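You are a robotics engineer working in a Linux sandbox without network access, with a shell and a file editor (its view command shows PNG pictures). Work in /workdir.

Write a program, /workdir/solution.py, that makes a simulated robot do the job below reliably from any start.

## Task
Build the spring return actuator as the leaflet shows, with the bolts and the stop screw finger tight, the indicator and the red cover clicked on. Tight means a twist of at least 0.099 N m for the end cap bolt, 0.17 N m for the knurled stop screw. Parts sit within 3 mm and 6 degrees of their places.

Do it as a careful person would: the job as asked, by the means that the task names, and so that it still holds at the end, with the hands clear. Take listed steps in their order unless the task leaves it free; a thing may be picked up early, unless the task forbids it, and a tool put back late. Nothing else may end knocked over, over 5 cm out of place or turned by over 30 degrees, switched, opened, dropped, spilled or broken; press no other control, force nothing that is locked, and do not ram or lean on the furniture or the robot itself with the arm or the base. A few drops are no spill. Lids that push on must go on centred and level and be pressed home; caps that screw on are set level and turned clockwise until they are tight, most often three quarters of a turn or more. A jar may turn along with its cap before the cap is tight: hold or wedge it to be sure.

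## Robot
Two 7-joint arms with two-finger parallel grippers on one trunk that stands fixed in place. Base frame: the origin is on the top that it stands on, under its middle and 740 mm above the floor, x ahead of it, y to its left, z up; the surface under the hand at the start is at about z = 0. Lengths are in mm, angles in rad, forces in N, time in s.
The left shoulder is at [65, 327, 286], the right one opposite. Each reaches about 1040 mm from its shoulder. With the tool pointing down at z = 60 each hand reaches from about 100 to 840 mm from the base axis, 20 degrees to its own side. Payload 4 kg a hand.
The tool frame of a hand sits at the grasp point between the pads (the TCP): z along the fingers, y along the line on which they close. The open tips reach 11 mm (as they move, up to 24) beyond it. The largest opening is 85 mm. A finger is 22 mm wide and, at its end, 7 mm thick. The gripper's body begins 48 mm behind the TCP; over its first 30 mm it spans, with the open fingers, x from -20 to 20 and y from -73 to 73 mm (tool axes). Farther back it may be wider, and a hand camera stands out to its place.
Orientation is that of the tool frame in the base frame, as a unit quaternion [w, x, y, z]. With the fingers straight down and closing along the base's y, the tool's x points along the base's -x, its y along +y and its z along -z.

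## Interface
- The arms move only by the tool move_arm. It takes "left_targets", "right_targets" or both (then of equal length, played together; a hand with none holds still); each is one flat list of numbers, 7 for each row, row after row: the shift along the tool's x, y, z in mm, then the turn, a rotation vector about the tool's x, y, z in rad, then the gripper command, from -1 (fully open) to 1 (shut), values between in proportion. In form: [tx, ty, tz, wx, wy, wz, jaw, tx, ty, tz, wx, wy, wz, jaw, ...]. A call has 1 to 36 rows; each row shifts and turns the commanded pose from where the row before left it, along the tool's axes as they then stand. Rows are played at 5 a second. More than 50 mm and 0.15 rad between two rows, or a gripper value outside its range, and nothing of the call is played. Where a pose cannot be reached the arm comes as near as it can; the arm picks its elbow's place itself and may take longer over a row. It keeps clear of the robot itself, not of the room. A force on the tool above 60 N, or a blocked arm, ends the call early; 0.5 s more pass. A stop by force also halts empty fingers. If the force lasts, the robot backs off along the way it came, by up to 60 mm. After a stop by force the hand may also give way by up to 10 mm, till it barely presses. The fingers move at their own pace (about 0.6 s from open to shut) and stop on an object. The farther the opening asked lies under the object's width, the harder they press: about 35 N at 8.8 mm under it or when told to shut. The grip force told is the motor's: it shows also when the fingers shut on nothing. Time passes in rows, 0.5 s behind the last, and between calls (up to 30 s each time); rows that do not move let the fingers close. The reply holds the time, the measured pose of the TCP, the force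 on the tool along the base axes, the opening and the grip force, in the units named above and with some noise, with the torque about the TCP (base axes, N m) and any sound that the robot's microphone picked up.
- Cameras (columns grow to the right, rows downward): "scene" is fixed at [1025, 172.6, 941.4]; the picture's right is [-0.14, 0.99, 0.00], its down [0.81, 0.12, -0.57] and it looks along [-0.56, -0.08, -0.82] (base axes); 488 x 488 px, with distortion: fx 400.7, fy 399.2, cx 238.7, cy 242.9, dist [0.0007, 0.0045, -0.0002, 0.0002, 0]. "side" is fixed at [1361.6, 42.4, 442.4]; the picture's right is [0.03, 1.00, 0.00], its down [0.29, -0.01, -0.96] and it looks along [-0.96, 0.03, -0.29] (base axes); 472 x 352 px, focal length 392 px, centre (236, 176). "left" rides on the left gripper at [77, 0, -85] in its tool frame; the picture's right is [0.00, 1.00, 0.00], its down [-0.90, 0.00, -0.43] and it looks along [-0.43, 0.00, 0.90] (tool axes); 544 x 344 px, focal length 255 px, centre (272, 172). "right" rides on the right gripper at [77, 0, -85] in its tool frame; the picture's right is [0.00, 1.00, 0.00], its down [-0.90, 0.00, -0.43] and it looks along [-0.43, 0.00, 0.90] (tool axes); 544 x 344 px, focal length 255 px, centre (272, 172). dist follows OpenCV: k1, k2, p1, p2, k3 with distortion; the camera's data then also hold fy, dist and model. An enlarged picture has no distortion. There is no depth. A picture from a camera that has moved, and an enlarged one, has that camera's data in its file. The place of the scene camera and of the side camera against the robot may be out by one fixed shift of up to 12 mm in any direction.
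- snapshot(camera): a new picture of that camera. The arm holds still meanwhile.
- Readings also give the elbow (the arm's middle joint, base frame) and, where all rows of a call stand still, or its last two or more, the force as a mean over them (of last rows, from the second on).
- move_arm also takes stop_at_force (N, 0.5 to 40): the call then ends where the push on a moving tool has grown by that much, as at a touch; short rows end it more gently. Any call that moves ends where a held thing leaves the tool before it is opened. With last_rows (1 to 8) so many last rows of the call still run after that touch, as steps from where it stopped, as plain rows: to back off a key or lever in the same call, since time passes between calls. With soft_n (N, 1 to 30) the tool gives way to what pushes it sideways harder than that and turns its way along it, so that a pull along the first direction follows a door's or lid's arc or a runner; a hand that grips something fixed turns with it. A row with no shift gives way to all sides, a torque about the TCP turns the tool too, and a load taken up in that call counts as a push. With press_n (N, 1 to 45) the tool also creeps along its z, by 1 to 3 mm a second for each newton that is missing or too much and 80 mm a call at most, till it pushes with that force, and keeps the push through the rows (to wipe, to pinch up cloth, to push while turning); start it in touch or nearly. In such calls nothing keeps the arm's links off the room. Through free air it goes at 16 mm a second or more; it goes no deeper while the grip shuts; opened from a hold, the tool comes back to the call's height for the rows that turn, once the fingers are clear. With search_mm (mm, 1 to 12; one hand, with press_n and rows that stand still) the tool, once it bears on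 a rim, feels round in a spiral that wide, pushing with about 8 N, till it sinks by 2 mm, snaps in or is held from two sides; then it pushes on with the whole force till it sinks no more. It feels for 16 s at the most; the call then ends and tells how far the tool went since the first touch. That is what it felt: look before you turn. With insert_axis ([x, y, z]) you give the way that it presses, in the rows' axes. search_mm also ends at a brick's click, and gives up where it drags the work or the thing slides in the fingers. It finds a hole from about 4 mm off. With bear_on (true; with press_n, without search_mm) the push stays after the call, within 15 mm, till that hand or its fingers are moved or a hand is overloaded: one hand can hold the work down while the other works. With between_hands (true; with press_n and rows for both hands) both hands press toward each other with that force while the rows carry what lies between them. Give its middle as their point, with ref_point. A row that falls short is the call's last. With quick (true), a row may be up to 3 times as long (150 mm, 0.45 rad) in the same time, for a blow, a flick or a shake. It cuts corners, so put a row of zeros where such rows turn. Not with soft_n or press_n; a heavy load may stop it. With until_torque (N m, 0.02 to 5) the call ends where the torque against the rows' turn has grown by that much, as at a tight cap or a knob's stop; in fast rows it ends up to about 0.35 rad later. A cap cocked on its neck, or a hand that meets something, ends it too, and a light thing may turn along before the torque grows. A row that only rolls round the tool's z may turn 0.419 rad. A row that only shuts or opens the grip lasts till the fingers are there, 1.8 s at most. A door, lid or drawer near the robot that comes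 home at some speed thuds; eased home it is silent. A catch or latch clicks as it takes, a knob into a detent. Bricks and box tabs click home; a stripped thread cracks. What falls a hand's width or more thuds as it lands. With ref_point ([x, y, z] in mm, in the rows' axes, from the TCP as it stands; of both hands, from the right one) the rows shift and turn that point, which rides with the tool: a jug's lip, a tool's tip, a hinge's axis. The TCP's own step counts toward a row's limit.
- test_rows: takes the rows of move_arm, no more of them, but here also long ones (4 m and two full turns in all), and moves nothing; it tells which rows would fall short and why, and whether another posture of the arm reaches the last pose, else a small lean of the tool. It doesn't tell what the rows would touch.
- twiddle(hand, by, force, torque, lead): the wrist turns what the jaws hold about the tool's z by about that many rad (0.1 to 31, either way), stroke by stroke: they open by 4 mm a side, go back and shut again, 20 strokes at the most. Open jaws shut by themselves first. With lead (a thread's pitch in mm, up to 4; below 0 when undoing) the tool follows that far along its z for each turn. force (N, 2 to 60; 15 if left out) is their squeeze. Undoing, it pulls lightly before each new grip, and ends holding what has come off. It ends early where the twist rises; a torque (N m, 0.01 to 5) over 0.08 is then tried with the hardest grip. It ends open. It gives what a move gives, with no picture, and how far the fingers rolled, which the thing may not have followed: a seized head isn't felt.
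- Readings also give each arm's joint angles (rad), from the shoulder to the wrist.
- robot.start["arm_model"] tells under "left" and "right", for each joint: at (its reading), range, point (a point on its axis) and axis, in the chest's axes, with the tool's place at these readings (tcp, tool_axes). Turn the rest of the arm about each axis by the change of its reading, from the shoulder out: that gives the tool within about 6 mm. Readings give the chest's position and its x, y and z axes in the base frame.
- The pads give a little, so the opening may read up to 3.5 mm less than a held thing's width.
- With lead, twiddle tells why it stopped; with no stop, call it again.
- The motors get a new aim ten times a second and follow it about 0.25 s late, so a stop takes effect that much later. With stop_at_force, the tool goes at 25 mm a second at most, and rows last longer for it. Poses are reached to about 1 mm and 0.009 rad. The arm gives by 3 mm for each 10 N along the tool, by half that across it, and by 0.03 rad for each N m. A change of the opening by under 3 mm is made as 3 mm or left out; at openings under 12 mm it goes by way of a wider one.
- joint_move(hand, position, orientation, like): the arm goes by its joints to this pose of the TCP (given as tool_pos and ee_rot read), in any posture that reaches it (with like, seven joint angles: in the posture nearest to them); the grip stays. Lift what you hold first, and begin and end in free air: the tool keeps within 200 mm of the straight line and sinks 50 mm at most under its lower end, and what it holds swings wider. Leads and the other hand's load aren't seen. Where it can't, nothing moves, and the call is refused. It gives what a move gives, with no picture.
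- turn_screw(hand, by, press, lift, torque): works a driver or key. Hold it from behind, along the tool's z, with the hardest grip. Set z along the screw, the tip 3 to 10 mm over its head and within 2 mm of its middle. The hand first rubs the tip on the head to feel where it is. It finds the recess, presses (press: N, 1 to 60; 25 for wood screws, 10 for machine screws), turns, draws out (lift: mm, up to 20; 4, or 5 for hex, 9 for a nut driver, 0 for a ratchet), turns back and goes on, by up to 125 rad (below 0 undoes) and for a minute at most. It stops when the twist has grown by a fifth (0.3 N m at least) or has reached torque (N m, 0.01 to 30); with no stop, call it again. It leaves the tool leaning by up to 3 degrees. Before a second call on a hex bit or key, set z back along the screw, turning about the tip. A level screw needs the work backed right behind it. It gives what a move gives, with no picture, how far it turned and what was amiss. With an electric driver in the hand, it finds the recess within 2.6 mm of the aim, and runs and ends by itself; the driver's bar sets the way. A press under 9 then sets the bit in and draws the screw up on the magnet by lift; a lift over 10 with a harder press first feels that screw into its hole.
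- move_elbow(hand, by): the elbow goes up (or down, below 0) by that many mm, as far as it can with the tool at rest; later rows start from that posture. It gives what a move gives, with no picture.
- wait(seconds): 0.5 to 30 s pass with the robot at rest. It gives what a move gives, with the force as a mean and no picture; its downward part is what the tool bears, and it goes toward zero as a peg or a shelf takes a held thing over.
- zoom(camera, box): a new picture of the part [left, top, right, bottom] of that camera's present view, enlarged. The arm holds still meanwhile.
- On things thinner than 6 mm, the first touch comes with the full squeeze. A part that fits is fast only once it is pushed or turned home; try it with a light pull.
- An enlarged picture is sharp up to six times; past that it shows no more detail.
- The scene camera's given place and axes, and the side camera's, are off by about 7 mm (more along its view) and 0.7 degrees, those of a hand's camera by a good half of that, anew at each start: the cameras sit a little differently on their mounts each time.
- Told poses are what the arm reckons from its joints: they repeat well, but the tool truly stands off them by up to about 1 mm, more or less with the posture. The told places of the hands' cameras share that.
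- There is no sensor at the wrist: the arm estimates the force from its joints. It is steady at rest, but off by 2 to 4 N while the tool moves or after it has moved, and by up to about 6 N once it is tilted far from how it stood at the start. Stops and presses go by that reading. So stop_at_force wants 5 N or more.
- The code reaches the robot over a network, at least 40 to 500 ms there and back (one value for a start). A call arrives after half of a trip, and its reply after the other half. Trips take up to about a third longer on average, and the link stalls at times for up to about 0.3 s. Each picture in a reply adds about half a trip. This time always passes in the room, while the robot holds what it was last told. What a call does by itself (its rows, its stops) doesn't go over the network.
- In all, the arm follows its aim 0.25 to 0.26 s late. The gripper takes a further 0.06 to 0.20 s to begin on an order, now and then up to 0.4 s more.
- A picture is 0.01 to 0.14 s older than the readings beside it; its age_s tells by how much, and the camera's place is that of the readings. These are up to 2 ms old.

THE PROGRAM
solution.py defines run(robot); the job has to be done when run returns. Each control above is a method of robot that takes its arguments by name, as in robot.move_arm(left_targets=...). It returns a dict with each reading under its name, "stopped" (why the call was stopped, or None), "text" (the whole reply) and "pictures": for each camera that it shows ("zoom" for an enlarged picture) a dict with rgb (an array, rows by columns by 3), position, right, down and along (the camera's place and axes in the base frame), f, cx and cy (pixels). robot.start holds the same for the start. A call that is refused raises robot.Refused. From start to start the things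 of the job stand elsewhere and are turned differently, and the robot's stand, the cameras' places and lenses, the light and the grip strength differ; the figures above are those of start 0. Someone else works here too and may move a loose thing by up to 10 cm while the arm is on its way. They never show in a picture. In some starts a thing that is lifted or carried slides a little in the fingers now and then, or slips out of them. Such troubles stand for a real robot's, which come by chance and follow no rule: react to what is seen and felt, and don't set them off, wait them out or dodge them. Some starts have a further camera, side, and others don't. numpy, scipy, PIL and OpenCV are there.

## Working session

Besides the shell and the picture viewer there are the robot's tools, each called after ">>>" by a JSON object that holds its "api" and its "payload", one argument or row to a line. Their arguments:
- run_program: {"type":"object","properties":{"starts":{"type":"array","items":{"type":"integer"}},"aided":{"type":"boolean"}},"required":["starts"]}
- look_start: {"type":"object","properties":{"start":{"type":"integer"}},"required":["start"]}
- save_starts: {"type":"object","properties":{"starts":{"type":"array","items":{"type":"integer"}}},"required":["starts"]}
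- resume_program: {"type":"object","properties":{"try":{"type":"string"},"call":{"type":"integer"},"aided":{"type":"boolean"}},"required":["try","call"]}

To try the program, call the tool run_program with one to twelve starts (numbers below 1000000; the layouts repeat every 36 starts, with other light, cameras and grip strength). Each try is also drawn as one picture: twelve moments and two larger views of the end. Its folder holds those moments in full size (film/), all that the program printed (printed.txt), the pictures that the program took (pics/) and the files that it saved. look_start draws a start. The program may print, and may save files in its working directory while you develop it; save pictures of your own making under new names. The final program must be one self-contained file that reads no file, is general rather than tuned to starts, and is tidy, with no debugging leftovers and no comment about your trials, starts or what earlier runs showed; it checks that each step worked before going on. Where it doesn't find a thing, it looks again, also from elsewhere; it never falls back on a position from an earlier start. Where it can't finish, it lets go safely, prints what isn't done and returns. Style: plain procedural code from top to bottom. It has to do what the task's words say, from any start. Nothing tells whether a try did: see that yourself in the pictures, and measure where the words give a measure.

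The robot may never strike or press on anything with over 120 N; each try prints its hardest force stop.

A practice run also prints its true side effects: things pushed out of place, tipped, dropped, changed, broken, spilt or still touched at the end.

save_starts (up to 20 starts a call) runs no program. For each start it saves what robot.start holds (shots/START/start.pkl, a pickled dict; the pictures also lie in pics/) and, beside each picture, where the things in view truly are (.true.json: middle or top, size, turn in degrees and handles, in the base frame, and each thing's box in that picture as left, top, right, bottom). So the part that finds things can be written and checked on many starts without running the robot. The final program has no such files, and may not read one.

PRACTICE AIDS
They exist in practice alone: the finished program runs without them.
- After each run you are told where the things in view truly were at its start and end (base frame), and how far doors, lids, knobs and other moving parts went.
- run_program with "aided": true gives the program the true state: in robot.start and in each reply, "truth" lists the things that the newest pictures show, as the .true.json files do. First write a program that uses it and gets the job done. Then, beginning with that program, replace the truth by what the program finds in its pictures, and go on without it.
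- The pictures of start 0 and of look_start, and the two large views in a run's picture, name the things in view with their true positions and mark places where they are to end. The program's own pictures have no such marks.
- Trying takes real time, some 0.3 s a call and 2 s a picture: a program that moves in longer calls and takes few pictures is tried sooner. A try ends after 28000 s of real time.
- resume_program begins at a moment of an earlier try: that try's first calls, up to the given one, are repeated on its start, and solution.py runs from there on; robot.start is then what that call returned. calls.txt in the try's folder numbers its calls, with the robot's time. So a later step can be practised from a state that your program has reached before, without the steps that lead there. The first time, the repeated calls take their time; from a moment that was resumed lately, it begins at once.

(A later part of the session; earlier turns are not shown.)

```bash
cd /workdir; cat src/30_vision.py src/40_motion.py
```

```text
# ---------------------------------------------------------------- pictures and outlines

def place_camera(pic, error):
    """Puts a picture's camera where it truly is: its told place, corrected by the calibration."""
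    pic["at"], pic["axes"] = compose(pic["told"], (error[:3], turn(error[3:])))


def picture(raw, error=np.zeros(6), fingers=()):
    U, _, Vt = np.linalg.svd(np.column_stack([raw["right"], raw["down"], raw["along"]]))
    pic = {"rgb": raw["rgb"].astype(np.float32), "told": (vec(*raw["position"]), U @ Vt), "f": raw["f"],
           "centre": vec(raw["cx"], raw["cy"]) - 0.5, "fingers": list(fingers), "slopes": {}}
    place_camera(pic, error)
    return pic


def project(pic, X):
    Y = (X - pic["at"]) @ pic["axes"]
    return Y[..., :2] / np.maximum(Y[..., 2:], 1.0) * pic["f"] + pic["centre"]


def rays(pic, uv):
    xy = (np.asarray(uv, float) - pic["centre"]) / pic["f"]
    return np.concatenate([xy, np.ones_like(xy[..., :1])], -1) @ pic["axes"].T


def on_level(pic, uv, z):
    d = rays(pic, uv)
    return pic["at"] + d * (z - pic["at"][2]) / d[..., 2:]


def inside(pic, uv, margin=0):
    height, width = pic["rgb"].shape[:2]
    return (uv.min(-1) >= margin) & (uv[..., 0] <= width - 1 - margin) & (uv[..., 1] <= height - 1 - margin)


def sample(image, uv):
    uv = np.asarray(uv, np.float32)
    flat = uv.reshape(-1, 2)
    padded = np.concatenate([flat, np.zeros((-len(flat) % 256, 2), np.float32)]).reshape(-1, 256, 2)
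    values = cv2.remap(image, padded, None, cv2.INTER_LINEAR, borderMode=cv2.BORDER_REPLICATE)
    return values.reshape(-1, *image.shape[2:])[:len(flat)].reshape(uv.shape[:-1] + image.shape[2:])


def slopes(pic, blur):
    """The colour structure tensor (xx, xy, yy) of a picture, evened out between dark and bright."""
    blur = round(float(blur) * 2) / 2
    if blur not in pic["slopes"]:
        smooth = cv2.GaussianBlur(np.sqrt(pic["rgb"] + 12) * 22, (0, 0), max(blur, 0.7))
        gx, gy = (cv2.Sobel(smooth, cv2.CV_32F, dx, 1 - dx) * max(blur, 1.0) / 8 for dx in (1, 0))
        pic["slopes"][blur] = np.dstack([(gx * gx).mean(2), (gx * gy).mean(2), (gy * gy).mean(2)])
    return pic["slopes"][blur]


def outline(form, pose, pic, blockers=()):
    """Points on the edges of a thing that a picture can show, and their directions, in the thing's own frame."""
    eye = (pic["at"] - pose[0]) @ pose[1]
    points, tangents = [form["points"]], [form["tangents"]]
    for z0, z1, r in form["steps"]:
        if z1 - z0 > 2.5 and np.hypot(*eye[:2]) > 2 * r:
            z = np.linspace(z0 + form["bevel"], z1 - form["bevel"], max(2, int((z1 - z0) / form["spacing"])))
            for side in (-1, 1):
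                foot = r * heading(azimuth(eye) + side * np.degrees(np.arccos(r / np.hypot(*eye[:2]))))
                points.append(foot + np.outer(z, EZ))
                tangents.append(np.tile(EZ, (len(z), 1)))
    if form["tube"]:
        middle, along = form["skin"], np.cross(EZ, form["skin"]) / form["tube"][0]
        across = np.cross(along, eye - middle)
        across *= form["tube"][1] / 2 / np.linalg.norm(across, axis=1)[:, None]
        points += [middle + across, middle - across]
        tangents += [along, along]
    points, tangents = np.concatenate(points), np.concatenate(tangents)
    X = points @ pose[1].T + pose[0]
    seen = inside(pic, project(pic, X), 3) & ~hidden(form, pose, X, pic["at"])
    for other, other_pose in [*pic["fingers"], *blockers]:
        seen &= ~hidden(other, other_pose, X, pic["at"])
    return points[seen], tangents[seen]


def traced(pic, pose, points, tangents):
    """Where outline points fall in a picture, the normals there, and the pixels to a millimetre."""
    X = points @ pose[1].T + pose[0]
    uv = project(pic, X)
    along = project(pic, X + 0.1 * tangents @ pose[1].T) - uv
    normal = along[:, ::-1] * (1, -1) / (np.linalg.norm(along, axis=1)[:, None] + 1e-9)
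    return uv, normal, pic["f"] / np.maximum((X - pic["at"]) @ pic["axes"][:, 2], 1.0)


def across_edge(tensor, normal):
    nx, ny = normal[..., 0], normal[..., 1]
    return tensor[..., 0] * nx * nx + 2 * tensor[..., 1] * nx * ny + tensor[..., 2] * ny * ny


def agreement(pic, uv, normal, blur):
    """From -1 to 1: how well the picture's edges run as the outline does."""
    tensor = sample(slopes(pic, blur), uv)
    total = tensor[..., 0] + tensor[..., 2]
    return (2 * across_edge(tensor, normal) - total) / (total + 16.0)


def nearest_edges(pic, uv, normal, reach):
    """How far along each normal the likeliest edge lies (pixels), and a weight for it."""
    steps = np.linspace(-1, 1, 21) * (reach + 1)
    tensor = sample(slopes(pic, max(1.0, min(reach / 5, 2.5))), uv[:, None] + steps[:, None] * normal[:, None])
    across = across_edge(tensor, normal[:, None])
    strength = np.sqrt(np.maximum(across, 0))
    left, mid, right = strength[:, :-2], strength[:, 1:-1], strength[:, 2:]
    aligned = (across > 0.8 * (tensor[..., 0] + tensor[..., 2]))[:, 1:-1]
    worth = np.where((mid >= left) & (mid > right) & aligned, mid ** 2 / (mid ** 2 + 12.0), 0)
    best = np.argmax(worth * mid ** 0.25 * np.exp(-0.8 * (steps[1:-1] / reach) ** 2), axis=1)
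    at = np.arange(len(uv)), best
    fine = 0.5 * (left[at] - right[at]) / np.minimum(left[at] - 2 * mid[at] + right[at], -1e-6)
    return steps[1:-1][best] + np.clip(fine, -0.5, 0.5) * (steps[1] - steps[0]), worth[at]


def freedom(shifts=(), turns=()):
    """The ways a pose may be off: shifts (mm) and turns (degrees), each as long as its likely error."""
    return np.array([[*s, 0, 0, 0] for s in shifts] + [[0, 0, 0, *np.radians(t)] for t in turns], float)


def nudged(pose, twist, centre):
    R = turn(twist[3:])
    return centre + R @ (pose[0] - centre) + twist[:3], R @ pose[1]


def fit_together(members, pics, free, reach=2.0, blockers=(), centre=None):
    """Draws a rigid group of (form, pose) onto the edges in the pictures.

    Gives the first one's pose, and the share of the outline in sight that lies on an edge.
    """
    x, share, centre = np.zeros(len(free)), 0.0, members[0][1][0] if centre is None else centre
    for rounds, span in enumerate([*np.geomspace(max(reach, 0.4), 0.35, 6), 0.7]):
        if rounds in (0, 3):
            now = [(form, nudged(pose, x @ free, centre)) for form, pose in members]
            outlines = [[outline(form, pose, pic, [*blockers, *now[:k], *now[k + 1:]])
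                         for k, (form, pose) in enumerate(now)] for pic in pics]
        A, b, weights, fits = [], [], [], []
        for pic, seen in zip(pics, outlines):
            X = np.concatenate([points @ pose[1].T + pose[0] - centre for (points, _), (_, pose) in zip(seen, members)])
            along = np.concatenate([tangents @ pose[1].T for (_, tangents), (_, pose) in zip(seen, members)])
            if len(X) < 8:
                continue
            group, tried = (nudged((centre, np.eye(3)), x @ free, centre),
                            [nudged((centre, np.eye(3)), x @ free + way * 1e-3, centre) for way in free])
            uv, normal, scale = traced(pic, group, X, along)
            pixels = max(span * np.median(scale), 1.5)
            offset, weight = nearest_edges(pic, uv, normal, pixels)
            A.append(np.column_stack([((project(pic, X @ R.T + p) - uv) * normal).sum(1) * 1e3
                                      for p, R in tried]) / pixels)
            b.append(offset / pixels)
            weights.append(weight)
            fits.append(np.clip(2 * weight, 0, 1) * (np.abs(offset) < 0.75 * pixels))
        if not A:
            return members[0][1], 0.0
        A, b, weights = np.concatenate(A), np.concatenate(b), np.concatenate(weights)
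        share, step = float(np.concatenate(fits).mean()), np.zeros(len(free))
        for _ in range(5):
            w = weights / (1 + ((b - A @ step) / 0.4) ** 2) ** 2
            step = np.linalg.solve((A.T * w) @ A + np.eye(len(free)), (A.T * w) @ b - x)
        x += step
    return nudged(members[0][1], x @ free, centre), share


def fit(form, pose, pics, free, reach=2.0, blockers=(), centre=None):
    return fit_together([(form, pose)], pics, free, reach, blockers, centre)


def scan(form, poses, pics, ways, reach, blockers=(), points_used=150):
    """Tries each pose at a grid of shifts along two ways; gives (score, pose) for each, best first."""
    step = max(0.8, reach / 8)
    side = np.arange(-np.ceil(reach / step), np.ceil(reach / step) + 1) * step
    shifts = (side[:, None, None] * ways[0] + side[None, :, None] * ways[1]).reshape(-1, 3)
    found = []
    for pose in poses:
        total, count = np.zeros(len(shifts)), 0
        for pic in pics:
            points, tangents = outline(form, pose, pic, blockers)
            if len(points) < 8:
                continue
            keep = np.unique(np.linspace(0, len(points) - 1, points_used).astype(int))
            _, normal, scale = traced(pic, pose, points[keep], tangents[keep])
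            uv = project(pic, points[keep] @ pose[1].T + pose[0] + shifts[:, None])
            score = agreement(pic, uv, normal, np.clip(0.45 * step * np.median(scale), 1, 5)) * inside(pic, uv)
            total, count = total + score.mean(1) * len(points), count + len(points)
        found.append((total.max() / max(count, 1), moved(pose, shifts[total.argmax()])))
    return sorted(found, key=lambda entry: -entry[0])


def likeness(rgb, colour):
    """From 0 to 1: how much pixels look like one of the COLOURS."""
    a, b, tolerance, least, most = COLOURS[colour]
    logs = np.log(rgb * S["gain"].astype(np.float32) + 8)
    off = ((np.clip(logs[..., ::2] - logs[..., 1:2], -1, 1) - np.float32([a, b])) ** 2).sum(-1)
    bright = np.log(np.exp(logs).mean(-1) / 128)
    return np.exp(-0.5 * (off / tolerance ** 2) ** 2) * np.clip(0.5 + 4 * np.minimum(bright - least, most - bright), 0, 1)


def silhouette(pic, solids):
    """Where the solids, each a (form, pose), fall in a picture."""
    mask = np.zeros(pic["rgb"].shape[:2], np.uint8)
    for form, pose in solids:
        for corners in form["hulls"]:
            X = corners @ pose[1].T + pose[0]
            X = X[(X - pic["at"]) @ pic["axes"][:, 2] > 15]
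            if len(X) > 2:
                cv2.fillConvexPoly(mask, cv2.convexHull(np.clip(project(pic, X), -8000, 8000).astype(np.int32)), 1)
    return cv2.dilate(mask, np.ones((3, 3), np.uint8)).astype(np.float32)


def shoot(box):
    """An enlarged picture of a part of the hand camera's view."""
    raw = call("zoom", camera=HAND, box=[float(edge) for edge in box])["pictures"]["zoom"]
    return picture(raw, S["camera_error"], [(hand_form(round(opening(HAND))), tool(HAND))])


def look(point, radius):
    """A picture of what lies within a radius of a point, as large as it can be had."""
    camera = compose(compose(tool(HAND), S["view"]["mount"]), (S["camera_error"][:3], turn(S["camera_error"][3:])))
    x, y, depth = (point - camera[0]) @ camera[1]
    size, scale = S["view"]["size"], S["view"]["f"] / max(depth, 40)
    half = size / 2 * np.clip(2 * radius * scale / size[1], 1 / 5, 1)
    centre = np.clip(size / 2 + vec(x, y) * scale, half, size - half)
    return shoot([*(centre - half), *(centre + half)])


# ---------------------------------------------------------------- getting about

FAR = 40.0  # gaps wider than this are not told apart
POSTS = [(shape([(0, 110, 52), (110, 900, 22)]), (np.zeros(3), np.eye(3)))] + [
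    (shape([(0, 400, 52)]), (place * (1, 1, 0), np.eye(3))) for place in SHOULDER.values()]
REST = {"left": (vec(400, 500, 400), tool_down(300)), "right": (vec(300, -720, 380), tool_down(300))}
HIGH_UP = vec(420, 150, 400), tool_down(320)


@functools.lru_cache(None)
def hand_form(width):
    """Boxes round the fingers and their links at an opening, in the tool frame; the pads come first."""
    tip, inner, outer = tip_reach(width), width / 2, 63 + 0.11 * width
    knuckle = inner + 31
    rows = [(11, inner, inner + 6.5, tip - 40, tip), (7, inner + 6.5, inner + 12.5, tip - 40, tip - 8),
            (15, inner, 0.75 * knuckle + 0.25 * outer, tip - 62, tip - 40),
            (20, 0, 0.35 * knuckle + 0.65 * outer, tip - 80, tip - 62), (20, 0, outer, -105, tip - 80)]
    return shape(solids=[((-x, min(side * y0, side * y1), z0), (x, max(side * y0, side * y1), z1))
                         for x, y0, y1, z0, z1 in rows for side in (-1, 1)])


@functools.lru_cache(None)
def hand_balls(width):
    """Middles and radii of balls that cover the hand, its camera and the wrist."""
    fittings = [(vec(64, -14, -124), vec(100, 14, -86)), (vec(-53, -18, -124), vec(-30, 18, -86)),
                (vec(30, -48, -168), vec(78, 48, -140))]
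    balls = [(0, 0, -z, 42) for z in range(135, 320, 30)]
    for k, (lo, hi) in enumerate(hand_form(width)["boxes"] + fittings):
        spacing, radius = ((5.5, 0), (7.5, 0), (16, 4.5))[min(k // 2, 2)]
        grid = np.stack(np.meshgrid(*[np.linspace(a, b, int(np.ceil((b - a) / spacing)) + 1)
                                      for a, b in zip(lo, hi)]), -1).reshape(-1, 3)
        balls += [(*p, radius) for p in grid[((grid == lo) | (grid == hi)).any(1)]]
    return np.array(balls, float)


def others(*left_out):
    """The shapes and poses of the parked arm and of all known things but these."""
    return S["parked arm"] + [(FORMS[thing["kind"]], thing["pose"]) for thing in S["things"]
                              if all(thing is not out for out in left_out)]


def gaps(X, radii, obstacles):
    """For each set of balls, its gap to the bench and to each obstacle."""
    found = [np.minimum((X[..., 2] - S["bench"] - radii).min(-1), FAR)]
    for form, pose in obstacles + POSTS:
        near = ((X - pose[0]) ** 2).sum(-1) < (form["size"] + radii + FAR) ** 2
        gap = np.full(X.shape[:-1], FAR)
        if near.any():
            gap[near] = distance(form, pose, X[near]) - np.broadcast_to(radii, near.shape)[near]
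        found.append(gap.min(-1))
    return np.stack(found, -1)


def hand_gaps(poses, width, obstacles, load=None):
    """The gaps of the hand at each pose, with the thing that it holds (form, pose in the tool frame)."""
    balls = hand_balls(round(width))
    if load:
        skin = load[0]["skin"][::max(1, len(load[0]["skin"]) // 80)] @ load[1][1].T + load[1][0]
        balls = np.concatenate([balls, np.column_stack([skin, np.full(len(skin), 2.0)])])
    return gaps(np.array([balls[:, :3] @ R.T + p for p, R in poses]), balls[:, 3], obstacles)


def forearm_gap(hand, postures_tried):
    X = np.array([np.linspace(*arm_points(hand, joints)[:2], 9) for joints in postures_tried])
    return gaps(X, np.full(9, 50.0), others()).min()


def held_load(hand):
    held = S["held"] if hand == HAND else None
    return held and (FORMS[held["kind"]], held["in_hand"])


def nearest_posture(hand, pose, joints):
    found = postures(hand, pose)
    return min(found, key=lambda entry: entry[0] + 3 * np.sum((entry[1] - joints) ** 2))[1] if found else None


def joint_route(hand, start, end):
    """The postures to pass on a move by the joints, or None where it would come too near anything."""
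    way = np.linspace(start, end, 25)
    poses = [arm_points(hand, joints)[2] for joints in way]
    wanted = np.minimum(8 + 4 * np.minimum(np.arange(25), np.arange(25)[::-1]), 24)
    obstacles = [*others(), (FORMS["litter"], (np.zeros(3), np.eye(3)))]
    if (hand_gaps(poses, opening(hand), obstacles, held_load(hand)).min(1) < wanted).any():
        return None
    if forearm_gap(hand, way[::2]) < 5:
        return None
    places = np.array([pose[0] for pose in poses])
    for stride in (24, 12, 8, 6):
        legs = [places[k:k + stride + 1] for k in range(0, 24, stride)]
        if all(np.linalg.norm(leg - np.linspace(leg[0], leg[-1], len(leg)), axis=1).max() < 140
               and leg[:, 2].min() > min(leg[0, 2], leg[-1, 2]) - 30 for leg in legs):
            return list(way[stride::stride])
    return None


def checked(reply):
    """Raises where a move through free air was cut short."""
    if reply["stopped"]:
        raise Trouble(f"a move was cut short ({reply['stopped']})")
    return reply


def plan_way(hand, goal):
    """The lowest safe way to a pose, as (rise at the start, drop at the end, postures between); or None."""
    start, now, found = S["aim"][hand], joint_angles(hand), postures(hand, goal)
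    if not found:
        return None
    joints = min(found, key=lambda entry: entry[0] + 0.1 * np.abs(entry[1] - now).max())[1]
    rises = (0, 30, 60, 100, 150, 210, 280, 350)
    ups = [nearest_posture(hand, moved(start, EZ * rise), now) if rise else now for rise in rises]
    downs = [nearest_posture(hand, moved(goal, EZ * rise), joints) for rise in rises]
    for first, last in sorted(itertools.product(range(8), repeat=2), key=lambda k: 1.2 * rises[k[0]] + rises[k[1]]):
        if ups[first] is not None and downs[last] is not None and np.abs(downs[last] - joints).max() < 1.5:
            route = joint_route(hand, ups[first], downs[last])
            if route:
                return rises[first], rises[last], route
    return None


def follow(hand, way, goal):
    rise, drop, route = way
    if rise:
        checked(line(hand, moved(S["aim"][hand], EZ * rise)))
        route = joint_route(hand, joint_angles(hand), route[-1]) or route
    for passed in route[:-1]:
        checked(by_joints(hand, arm_points(hand, passed)[2], passed))
    checked(by_joints(hand, moved(goal, EZ * drop), route[-1]))
    if drop:
        checked(line(hand, goal))


def draw_clear(hand):
    """Moves the tool a little way in a straight line, up and towards the open middle of the bench, if that is free."""
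    here = S["aim"][hand]
    for shift in (unit(HIGH_UP[0] - here[0] + EZ) * 120, EZ * 80):
        poses = [moved(here, shift * share) for share in np.linspace(0.2, 1, 5)]
        if postures(hand, poses[-1]) and hand_gaps(poses, opening(hand), others(), held_load(hand)).min() > 10:
            checked(line(hand, poses[-1]))
            return


def travel(hand, goal):
    """Takes the tool to a pose in free air; by way of a place high over the bench where there is no direct way."""
    for attempt in range(4):
        try:
            way = plan_way(hand, goal) if attempt != 2 else None
            detour = None if way else plan_way(hand, HIGH_UP)
            if detour:
                follow(hand, detour, HIGH_UP)
                way = plan_way(hand, goal)
            if way:
                return follow(hand, way, goal)
        except S["robot"].Refused as refusal:
            print(f"Taking another way: {refusal}.")
        draw_clear(hand)
    raise Trouble("no clear way leads to a pose")


def park(hand):
    """Puts an arm out of the other one's way, and counts it among the obstacles."""
    if S["parked"] != hand:
        travel(hand, REST[hand])
        elbow, wrist, _ = arm_points(hand, joint_angles(hand))
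        S["parked"] = hand
        S["parked arm"] = [(shape([(-60, np.linalg.norm(b - a) + 60, 70)]), (a, frame(b - a, EX)))
                           for a, b in ((SHOULDER[hand], elbow), (elbow, wrist), (wrist, REST[hand][0]))]


def view_pose(point, az, lean, away):
    """The tool pose from which the hand's camera looks at a point from so far away."""
    R = tool_down(az, lean)
    return point - R @ (CAMERA_PLACE + CAMERA_AXIS * away), R


def visit(pose):
    """Goes to a pose for taking pictures, if that is safe, and opens the fingers out of their way; tells if it did."""
    found = postures(HAND, pose)
    if not found or found[0][0] > 6 or any(np.linalg.norm(pose[0] - place) < 50 for place in S["bumped"]):
        return False
    if hand_gaps([pose], 85, others()).min() < 20 or forearm_gap(HAND, [found[0][1]]) < 10:
        return False
    way = plan_way(HAND, pose)
    if way is None:
        return False
    try:
        follow(HAND, way, pose)
    except S["robot"].Refused:
        return False
    except Trouble:
        S["bumped"].append(pose[0])
        raise
    if opening(HAND) < 80:
        set_jaws(HAND, 85)
    return True


def begin(robot):
    S.clear()
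    S.update(robot=robot, now={key: value for key, value in robot.start.items() if key != "pictures"}, heard="",
             things=[], held=None, bench=0.0, camera_error=np.zeros(6), jaw=dict.fromkeys(SHOULDER, -1.0),
             parked=None, bumped=[])
    S["aim"], S["parked arm"] = {hand: tool(hand) for hand in SHOULDER}, []
    pic = picture(robot.start["pictures"][HAND])
    S["view"] = {"mount": compose(inverse(tool(HAND)), pic["told"]), "f": pic["f"],
                 "size": vec(*pic["rgb"].shape[1::-1])}
```

```bash
cd /workdir; cat src/50_find.py src/55_look.py
```

```text
# ---------------------------------------------------------------- finding things

CELL = 2.0  # mm to a cell of the bench's maps
WHOLE_BENCH = vec(-80, -420), vec(900, 640)
GREYS = ("dark", "metal", "white")


def standing(things):
    """The things that can hide others: all but the flat holders."""
    return [thing for thing in things if thing["kind"] == "foot" or KINDS[thing["kind"]][1] != "dark"]


def middle_of(kind, pose):
    return pose[0] + pose[1] @ FORMS[kind]["middle"]


def colour_maps(colour, pics, region, floor):
    """Gives a function for the map, at a height, of how far the pictures agree on a colour nothing known explains."""
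    layers, size = [], tuple(np.ceil((region[1] - region[0]) / CELL).astype(int).tolist())
    for pic in pics:
        alike, unlike = [*pic["fingers"], *POSTS], []
        for thing in standing(S["things"]):
            own = KINDS.get(thing["kind"], (0, "metal"))[1]
            same = own == colour or (own in GREYS and colour in GREYS) or thing["kind"] in ("body", "leaflet")
            if middle_of(thing["kind"], thing["pose"])[2] > floor - 1:
                (alike if same else unlike).append((FORMS[thing["kind"]], thing["pose"]))
        free = 1 - silhouette(pic, alike)
        like = likeness(cv2.GaussianBlur(pic["rgb"], (0, 0), 0.8), colour) * free
        layers.append(np.dstack([like, np.maximum(free * (1 - silhouette(pic, unlike)), like)]))

    @functools.lru_cache(24)
    def level(z):
        total = np.zeros((size[1], size[0], 2), np.float32)
        for pic, layer in zip(pics, layers):
            K = np.array([[pic["f"], 0, pic["centre"][0]], [0, pic["f"], pic["centre"][1]], [0, 0, 1]])
            H = K @ pic["axes"].T @ np.column_stack([CELL * EX, CELL * EY, vec(*region[0], z) - pic["at"]])
            warped = cv2.warpPerspective(layer, H, size, flags=cv2.INTER_LINEAR | cv2.WARP_INVERSE_MAP)
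            total += warped * (H[2, 0] * np.arange(size[0]) + H[2, 1] * np.arange(size[1])[:, None] + H[2, 2] > 0)[..., None]
        return (total[..., 0] + 0.1) / (total[..., 1] + 0.3)

    return level


def resting_poses(kind, up, lift):
    """The poses, over the bench's origin, of a thing that rests with a given side up, turned every way."""
    form, period = FORMS[kind], KINDS[kind][2]
    R = frame(up, EX + 0.01 * EY if abs(up[2]) > 0.99 else EZ).T
    z = S["bench"] + lift - (form["corners"] @ up).min()
    span, step = period if abs(up[2]) > 0.99 else 360, 15 if form["size"] < 100 else 5
    return [(z * EZ, about(EZ, yaw) @ R) for yaw in range(0, max(span, 1), step)]


def halo(form, R):
    """Points round a thing, level with its core, at which its colour has ended."""
    if len(form["halo"]):
        return form["halo"]
    outward = np.concatenate([circle(r, 12) for r in (8, 12, 16, 21)]) @ R
    X = (form["core"][:, None] + outward).reshape(-1, 3)
    X = X[np.abs(distance(form, (np.zeros(3), np.eye(3)), X) - 7) < 2]
    return X[np.argsort(np.arctan2(*(X @ R.T).T[:2]))][np.linspace(0, len(X) - 1, 16).astype(int)]


def votes(kind, pics, region, wanted, floor=0):
    """The likeliest poses of a kind of thing by its colour alone, a few for each way in which it can rest.

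    With a floor it is looked for at that height, on top of the assembly.
    """
    form, level, found = FORMS[kind], colour_maps(KINDS[kind][1], pics, region, floor), []
    pad = int(form["size"] / CELL) + 15
    for up, lift in [(up, lift) for up, lifts in KINDS[kind][3] for lift in ((floor,) if floor else lifts)]:
        poses, padded, best, which = resting_poses(kind, up, lift), {}, np.float32(-1), 0
        core, rim = form["core"], halo(form, poses[0][1])
        marks, weights = np.concatenate([core, rim]), [1 / len(core)] * len(core) + [-0.9 / len(rim)] * len(rim)
        for k, pose in enumerate(poses):
            vote = 0
            for (x, y, z), weight in zip(marks @ pose[1].T + pose[0], weights):
                z, column, row = 3 * round(z / 3), pad + round(x / CELL), pad + round(y / CELL)
                if z not in padded:
                    padded[z] = np.pad(level(z) - 1 / 3, pad)
                vote = vote + weight * padded[z][row:row - 2 * pad, column:column - 2 * pad]
            best, which = np.maximum(best, vote), np.where(vote > best, k, which)
        smooth = cv2.GaussianBlur(best, (0, 0), 1.5)
        rows, columns = np.nonzero((smooth == ndimage.maximum_filter(smooth, 9)) & (best > 0.08))
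        peaks = [(smooth[row, column], moved(poses[which[row, column]], vec(*region[0], 0) + CELL * vec(column, row, 0)))
                 for row, column in zip(rows, columns)]
        peaks = (peak for peak in sorted(peaks, key=lambda peak: -peak[0]) if not overlaps(kind, peak[1]))
        found += itertools.islice(peaks, wanted)
    return found


def in_sight(kind, pose, pic, blockers):
    """Which of a thing's core points a picture shows, and where."""
    X = FORMS[kind]["core"] @ pose[1].T + pose[0]
    uv = project(pic, X)
    seen = inside(pic, uv, 2)
    for form, other in [*pic["fingers"], *blockers] if seen.any() else ():
        seen &= ~hidden(form, other, X, pic["at"])
    return seen, uv


def colour_share(kind, pose, pics, blockers):
    """How much of a thing at this pose has its colour in the pictures."""
    likes = []
    for pic in pics:
        seen, uv = in_sight(kind, pose, pic, blockers)
        likes += list(likeness(sample(pic["rgb"], uv), KINDS[kind][1])[seen])
    return float(np.mean(likes)) if likes else 0.0


def blockers_near(pose, *left_out):
    """The shapes that may hide a part of a thing at this pose; the body is sunk a little, as its bore lies open."""
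    return [(FORMS[thing["kind"]], moved(thing["pose"], -3 * EZ * (thing["kind"] == "body")))
            for thing in S["things"] if all(thing is not out for out in left_out)
            and np.linalg.norm(thing["pose"][0] - pose[0]) < 2 * FORMS[thing["kind"]]["size"] + 60]


def spun(pose, degrees, axis=EZ):
    return pose[0], about(axis, degrees) @ pose[1]


def overlaps(kind, pose):
    """Whether a thing at this pose would stand where a known one does."""
    X = FORMS[kind]["core"] @ pose[1].T + pose[0]
    if KINDS[kind][1] == "dark":
        X[:, 2] = S["bench"] + 2
    skin = FORMS[kind]["skin"] @ pose[1].T + pose[0]
    return (any((distance(FORMS[thing["kind"]], thing["pose"], X) < 0.5).mean() > 0.2 for thing in S["things"])
            or any((distance(FORMS[kind], twin["pose"], skin) < -1).mean() > 0.08 for twin in known(kind)))


def hovers(kind, pose):
    """How far a thing at this pose is from anything that could bear it."""
    X = np.concatenate([FORMS[kind]["skin"], FORMS[kind]["corners"]]) @ pose[1].T + pose[0]
    return gaps(X, np.zeros(len(X)), others()).min()


def examine(kind, pose, pics):
    """Draws a rough pose onto the pictures; gives (score, pose)."""
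    form, blockers = FORMS[kind], blockers_near(pose)
    shown = [in_sight(kind, pose, pic, blockers)[0].mean() for pic in pics]
    pics = [pics[k] for k in sorted(range(len(pics)), key=lambda k: -shown[k] * pics[k]["f"] ** 0.2)[:6] if shown[k] > 0.2]
    if not pics or colour_share(kind, pose, pics, blockers) < 0.15:
        return 0.0, pose
    span = max(KINDS[kind][2], 1) if abs(pose[1][2, 2]) > 0.99 else 360
    step = min(15, 280 / np.linalg.norm((form["skin"] @ pose[1].T)[:, :2], axis=1).max())
    turns = np.arange(0, span, step) if span < 52 * step else (step * np.arange(-3, 4) + vec(0, 180)[:, None]).ravel()
    rough = scan(form, [spun(pose, turn_by) for turn_by in turns], pics[:3], (EX, EY), 6.0, blockers, 80)
    loose = 5 if kind == "piston" else 0.3
    free = freedom([3 * EX, 3 * EY, (3 if kind in ("piston", "body") else 0.3) * EZ], [loose * EX, loose * EY, 4 * EZ])
    found = []
    for _, pose in rough[:2]:
        pose, share = fit(form, pose, pics, free, 2.5, blockers)
        share *= min(1.0, colour_share(kind, pose, pics, blockers) / 0.5)
        found.append((share * (0.6 if kind != "piston" and hovers(kind, pose) > 3 else 1), pose))
    return max(found, key=lambda entry: entry[0])


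def detect(kind, pics, wanted, region=WHOLE_BENCH, floor=0):
    """Adds to the known things up to so many of a kind that the pictures show; gives those."""
    seen = [(*examine(kind, pose, pics), vote) for vote, pose in votes(kind, pics, region, wanted + 2, floor)]
    added = []
    for score, pose, vote in sorted(seen, key=lambda entry: -entry[0] * min(entry[2], 0.6)):
        if score > 0.25 and len(added) < wanted and not overlaps(kind, pose):
            added.append({"kind": kind, "pose": pose, "fitted": False})
            S["things"].append(added[-1])
    return added


def known(kind):
    return [thing for thing in S["things"] if thing["kind"] == kind]


def missing(kind):
    return KINDS[kind][0] - len(known(kind))


def forget(thing):
    S["things"] = [other for other in S["things"] if other is not thing]


def pad_sightings(pics):
    """For whole views that show the open fingers well: the picture, the pads' corners, and where they fall in it."""
    seen, corners = [], PAD_FACES.reshape(-1, 3)
    for pic in pics:
        told, bare = pic["fingers"][0][1], dict(pic, fingers=[])
        tries = [moved(told, pic["axes"][:, 2] * depth) for depth in range(-12, 13, 2)]
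        pose = scan(FORMS["pads"], tries, [bare], pic["axes"].T, 8)[0][1]
        for reach in (2.0, 1.0):
            pose, share = fit(FORMS["pads"], pose, [bare], freedom(3 * np.eye(3), 0.5 * np.eye(3)), reach)
        if share > 0.75:
            seen.append((bare, corners @ told[1].T + told[0], project(pic, corners @ pose[1].T + pose[0])))
    return seen


def adjust_camera(pics, pads):
    """Finds the body's place and the camera's error from pictures of the body's top; tells whether that worked."""
    body, marks = S["body"], np.concatenate([BOLT_PLACES + BODY_TOP * EZ, circle(39, 4, BODY_TOP + 5)])
    seen, top = [], body["pose"][0] + BODY_TOP * body["pose"][1][:, 2]
    body["pose"] = top - BODY_TOP * EZ, frame(EZ, body["pose"][1][:, 0])
    for pic in pics:
        sight = frame(top - pic["at"], EX + 0.1 * EY)
        tries = [moved(body["pose"], sight[:, 2] * depth) for depth in range(-20, 21, 4)]
        pose = scan(FORMS["body"], tries, [pic], sight.T, 14)[0][1]
        for reach in (3.0, 1.2):
            pose, share = fit(FORMS["body"], pose, [pic], freedom(np.eye(3) * 4, np.eye(3) * 1.5), reach, centre=top)
        if share > 0.65:
            seen.append((pic, project(pic, marks @ pose[1].T + pose[0])))
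    if len(seen) < 4:
        return False

    def misfit(x):
        pose = nudged(body["pose"], vec(*x[6:9], 0, 0, x[9]), body["pose"][0])
        errors = [x[:3] / 4, x[3:6] / 0.008, x[6:9] / 20]
        for pic, uv in seen:
            place_camera(pic, x[:6])
            off = (project(pic, marks @ pose[1].T + pose[0]) - uv) * np.linalg.norm(top - pic["at"]) / pic["f"]
            errors += [off.mean(0) / 0.25, (off - off.mean(0)).ravel() / 0.08]
        for pic, corners, uv in pads:
            place_camera(pic, x[:6])
            errors.append((project(pic, corners) - uv).ravel() / 1.0)
        return np.concatenate(errors)

    x = least_squares(misfit, np.concatenate([S["camera_error"], np.zeros(4)]), loss="soft_l1",
                      x_scale=vec(1, 1, 1, 0.005, 0.005, 0.005, 1, 1, 1, 0.005)).x
    S["camera_error"] = x[:6]
    body["pose"] = nudged(body["pose"], vec(*x[6:9], 0, 0, x[9]), body["pose"][0])
    S["bench"] = body["pose"][0][2]
    for pic in pics:
        place_camera(pic, x[:6])
    return True


# ---------------------------------------------------------------- looking round

# Places (x, y) of the camera high over the bench and the side that it faces from; the second lot is for what is missed.
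STATIONS = ([(700, 200, 315), (502, -5, 315), (290, -215, 315), (220, 195, 225)],
            [(150, -170, 270), (330, 60, 20), (480, 330, 0), (780, 400, 330), (620, 80, 260)])
# Azimuth, lean and distance of the views of the body's top by which the camera is calibrated.
CALIBRATION_VIEWS = ([(225, 0, 190), (270, -20, 300), (315, 25, 200), (0, -25, 180), (45, 0, 190), (80, -15, 260),
                      (340, 5, 170)], [(250, 10, 220), (295, -10, 170), (20, 15, 240), (60, -25, 200)])


def overview(pose):
    """The whole view from a pose, then four enlarged quarters of what the fingers leave free of it."""
    if not visit(pose):
        return []
    size = S["view"]["size"]
    corners = [size * (x, y) for x in (1 / 12, 1 / 2) for y in (0, 5 / 12)]
    return [shoot([0, 0, *size])] + [shoot([*corner, *(corner + size * 5 / 12)]) for corner in corners]


def look_round(stations):
    """Pictures of the whole bench, taken from high enough to pass over whatever stands on it."""
    unseen = {"kind": "unseen", "pose": (np.zeros(3), np.eye(3))}
    S["things"].append(unseen)
    try:
        park(HELPER)
        if known("body"):
            forget(unseen)
        return [pic for x, y, az in stations
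                for pic in overview((vec(x, y, 420) - tool_down(az) @ CAMERA_PLACE, tool_down(az)))]
    finally:
        forget(unseen)


def balance_colours(pics):
    """Takes the light's colour from the brown of the bench."""
    grid = np.array([(x, y, 0) for x in range(100, 700, 20) for y in range(-200, 400, 20)], float)
    rgb = np.concatenate([sample(pic["rgb"], project(pic, grid))[inside(pic, project(pic, grid))] for pic in pics])
    brown = rgb[(rgb[:, 0] > 1.2 * rgb[:, 2]) & (rgb[:, 1] > rgb[:, 2]) & (rgb[:, 0] > rgb[:, 1])]
    S["gain"] = BENCH_COLOUR / np.median(brown if len(brown) > 200 else rgb, axis=0)


def calibrate(whole_views):
    """Looks at the body's top from several sides; tells whether its place and the camera's error came out."""
    pics, pads = [], pad_sightings(whole_views)
    for views in CALIBRATION_VIEWS:
        top = S["body"]["pose"][0] + BODY_TOP * EZ
        for pose in (view_pose(top, *view) for view in views):
            if visit(pose):
                pics.append(look(top, 75))
        if adjust_camera(pics, pads) and adjust_camera(pics, pads):
            return True
    return False


def in_body(point, R=np.eye(3)):
    return compose(S["body"]["pose"], (vec(*point), R))


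def side_hole_share(turned, pics):
    """How well the pictures show the side hole where it would be with the body turned by so much."""
    hole = compose(spun(S["body"]["pose"], turned), (vec(0, -48, SHAFT_HEIGHT), frame(-EY, EX)))
    facing = [pic for pic in pics if angle_between(pic["at"] - hole[0], hole[1][:, 2]) < 70]
    return fit(FORMS["side hole"], hole, facing, freedom(0.3 * np.eye(3)), 1.5)[1]


def find_side_hole(pics):
    """Turns the body's frame so that its -y points out of the side hole."""
    for turned in sorted(range(0, 360, 90), key=lambda turned: -side_hole_share(turned, pics)):
        out = spun(S["body"]["pose"], turned)[1] @ -EY
        hole = S["body"]["pose"][0] + 48 * out + SHAFT_HEIGHT * EZ
        for pose in (view_pose(hole, azimuth(out) + aside, 20, 200) for aside in (0, 25, -25)):
            if visit(pose) and side_hole_share(turned, [look(hole, 40)]) > 0.35:
                S["body"]["pose"] = spun(S["body"]["pose"], turned)
                return
    raise Trouble("the body's side hole was not found")


def survey():
    """Finds the body, calibrates the camera on it, and finds everything else on the bench."""
    pics = []
    for stations in STATIONS:
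        pics += look_round(stations)
        if not known("body"):
            balance_colours(pics)
            S["things"] = []
            if not detect("body", pics[::5], 1):
                continue
            S["body"] = known("body")[0]
            detect("leaflet", pics[::5], 1)
            if not calibrate(pics[::5]):
                S["things"] = []
                continue
            for pic in pics:
                place_camera(pic, S["camera_error"])
            find_side_hole(pics)
            S["things"] = [S["body"], {"kind": "foot", "pose": S["body"]["pose"]}]
        for kind in filter(missing, KINDS):
            detect(kind, pics[::5] if kind == "leaflet" else pics, missing(kind))
        if not any(map(missing, KINDS)):
            break
    if not known("body"):
        raise Trouble("the body was not found")


def top_height():
    """How high the flat top of the assembly is by now."""
    return CAP_TOP if any(cap["fitted"] for cap in known("end cap")) else BODY_TOP


def places_to_look(near):
    """Pictures, region and floor for each stage of a search: round a point, on the assembly, all over the bench."""
    if near is not None:
        spot = vec(*near[:2], S["bench"])
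        views = [view_pose(spot, az, lean, 380) for lean in (-15, 0) for az in (315, 50, 230, 0, 270, 100)]
        yield sum(itertools.islice(filter(None, map(overview, views)), 3), []), (spot[:2] - 180, spot[:2] + 180), 0
    top = in_body((0, 0, top_height()))[0]
    views = filter(visit, (view_pose(top, az, 0, 230) for az in (315, 45, 225, 0, 270)))
    yield [look(top, 75) for _ in itertools.islice(views, 3)], (top[:2] - 70, top[:2] + 70), top_height()
    pics = []
    for stations in STATIONS:
        pics += look_round(stations)
        yield pics, WHOLE_BENCH, 0


def search(kind, near=None):
    """Looks for a part that isn't where it was, and gives it."""
    for pics, region, floor in places_to_look(near):
        for thing in detect(kind, pics, 1, region, floor):
            return thing
    raise DeadEnd(f"no {kind} was found")


def close_pictures(thing, leans=(-10, 5, 20)):
    """Takes picture after picture of a thing from places where it shows well, each from another side."""
    form, pose, blockers = FORMS[thing["kind"]], thing["pose"], blockers_near(thing["pose"], thing) + POSTS
    X, middle = form["skin"][::max(1, len(form["skin"]) // 50)] @ pose[1].T + pose[0], middle_of(thing["kind"], pose)
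    options = []
    for az, lean, away in itertools.product(range(15, 360, 30), leans, (150, 220, 320)):
        view = view_pose(middle, az, lean, away + form["radius"])
        for cost, joints in postures(HAND, view)[:1]:
            eye = view[0] + view[1] @ CAMERA_PLACE
            covered = np.any([hidden(*blocker, X, eye) for blocker in blockers], axis=0).mean()
            options.append((cost + 10 * covered + away / 120 - lean / 40, joints, view, eye))
    while options:
        options.sort(key=lambda option: option[0] + 0.7 * np.abs(option[1] - joint_angles(HAND)).max())
        _, _, view, eye = options.pop(0)
        if visit(view):
            options = [option for option in options if angle_between(option[3] - middle, eye - middle) > 35]
            yield look(middle, form["radius"] + 12)


def two_pictures(thing):
    return list(itertools.islice(close_pictures(thing), 2))


def refit(thing, pose, pics, free, reach):
    """Draws a pose of a thing onto close pictures; gives (score, pose)."""
    kind, blockers = thing["kind"], blockers_near(pose, thing)
    pose, share = fit(FORMS[kind], pose, pics, free, reach, blockers, middle_of(kind, pose))
    return share * min(1.0, colour_share(kind, pose, pics, blockers) / 0.4), pose


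def settled(kind, pose):
    """The pose set exactly into the way of resting that it is near, if the thing has a flat or round side to rest on."""
    for up, _ in KINDS[kind][3] if kind != "piston" else ():
        axis = pose[1][:, 2]
        lean = angle_between(axis, EZ) - angle_between(up, EZ)
        if abs(lean) < 6:
            R = turn(np.cross(axis, EZ) / max(np.hypot(*axis[:2]), 1e-9) * np.radians(lean))
            middle = middle_of(kind, pose)
            return middle + R @ (pose[0] - middle), R @ pose[1]
    return pose


def bar_evidence(thing, pose, pics):
    """How plainly the pictures show the indicator's black bar where it would be at this pose."""
    X, likes = BAR_MARKS @ pose[1].T + pose[0], []
    for pic in pics:
        uv = project(pic, X)
        seen = inside(pic, uv, 2)
        for blocker in [(FORMS["indicator"], pose), *pic["fingers"], *blockers_near(pose, thing)]:
            seen &= ~hidden(*blocker, X, pic["at"])
        likes += list(likeness(sample(pic["rgb"], uv), "black")[seen] - 0.3)
    return np.sum(likes) / (len(likes) + len(X) / 2)


def rack_evidence(thing, pose, pics):
    """How plainly the pictures show the piston's rack where it would be at this pose."""
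    blockers = [(FORMS["piston disc"], pose), *blockers_near(pose, thing)]
    shown = sum(len(outline(FORMS["piston rack"], pose, pic, blockers)[0]) for pic in pics)
    return fit(FORMS["piston rack"], pose, pics, freedom(0.3 * np.eye(3)), 1.0, blockers)[1] * shown / (shown + 50) - 0.1


def told_apart(thing, turns, evidence, pics):
    """Of the turns that leave a thing's outline much the same, the one that shows; looks from lower down until one does."""
    poses, more = [(thing["pose"][0], thing["pose"][1] @ R) for R in turns], close_pictures(thing, (20, 30, 40))
    while True:
        score, pose = max(((evidence(thing, pose, pics), pose) for pose in poses), key=lambda entry: entry[0])
        note("told apart", round(score, 2), len(pics))
        pic = next(more, None) if score < 0.22 and len(pics) < 7 else None
        if pic is None:
            return pose
        pics.append(pic)


def any_tilt(thing, pics):
    """Draws a part onto close pictures with every freedom, also as leaning on something; gives (score, pose)."""
    kind, pose, free = thing["kind"], thing["pose"], freedom(2 * np.eye(3), 3 * np.eye(3))
    found, middle = [refit(thing, pose, pics, free, 2.0)], middle_of(kind, pose)
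    if found[0][0] < 0.75:
        leaning = [nudged(pose, vec(0, 0, FORMS[kind]["radius"] * np.sin(tilt), *heading(az) * tilt), middle)
                   for tilt in np.radians([8, 17]) for az in range(0, 360, 45)]
        for _, rough in scan(FORMS[kind], leaning, pics, (EX, EY), 8.0, blockers_near(pose, thing))[:4]:
            score, rough = refit(thing, rough, pics, freedom(3 * np.eye(3), 5 * np.eye(3)), 3.0)
            found.append((score - 0.05, rough))
    return max(found, key=lambda entry: entry[0])


def inspect(thing):
    """Looks closely at a loose part for its exact pose, and finds it anew where it has gone."""
    kind = thing["kind"]
    for _ in range(4):
        pics, middle = two_pictures(thing), middle_of(kind, thing["pose"])
        forget(thing)
        floor = top_height() * (middle[2] > BODY_TOP - 30)
        likely = votes(kind, pics, (middle[:2] - 50, middle[:2] + 50), 1, floor)
        poses = [thing["pose"], *(pose for _, pose in likely)]
        score, thing["pose"] = max((examine(kind, pose, pics) for pose in poses), key=lambda entry: entry[0])
        if score > 0.15:
            score, thing["pose"] = any_tilt(thing, pics)
        if score > 0.4 and (floor or not overlaps(kind, thing["pose"])):
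            S["things"].append(thing)
            if kind == "piston":
                thing["pose"] = told_apart(thing, [about(EZ, spin) for spin in range(0, 360, 60)], rack_evidence, pics)
            if kind == "indicator":
                turns = [about(EY, flip) @ about(EZ, spin) for flip in (0, 180) for spin in range(0, 180, 10)]
                thing["pose"] = told_apart(thing, turns, bar_evidence, pics)
            spin = [4 * thing["pose"][1][:, 2]] if KINDS[kind][2] else []
            free_score, free_pose = refit(thing, thing["pose"], pics, freedom(2 * np.eye(3), 3 * np.eye(3)), 2.0)
            score, pose = refit(thing, settled(kind, free_pose), pics, freedom(2 * np.eye(3), [3 * EZ, *spin]), 1.2)
            thing["score"], thing["pose"] = (score, pose) if score > free_score - 0.08 else (free_score, free_pose)
            note("inspected", kind, thing["pose"], round(score, 2), round(free_score, 2))
            return
        note("not there", kind, thing["pose"], score)
        found = search(kind, middle)
        thing["pose"] = found["pose"]
        S["things"] = [thing if other is found else other for other in S["things"]]
    raise Trouble(f"the {kind} could not be made out")
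```

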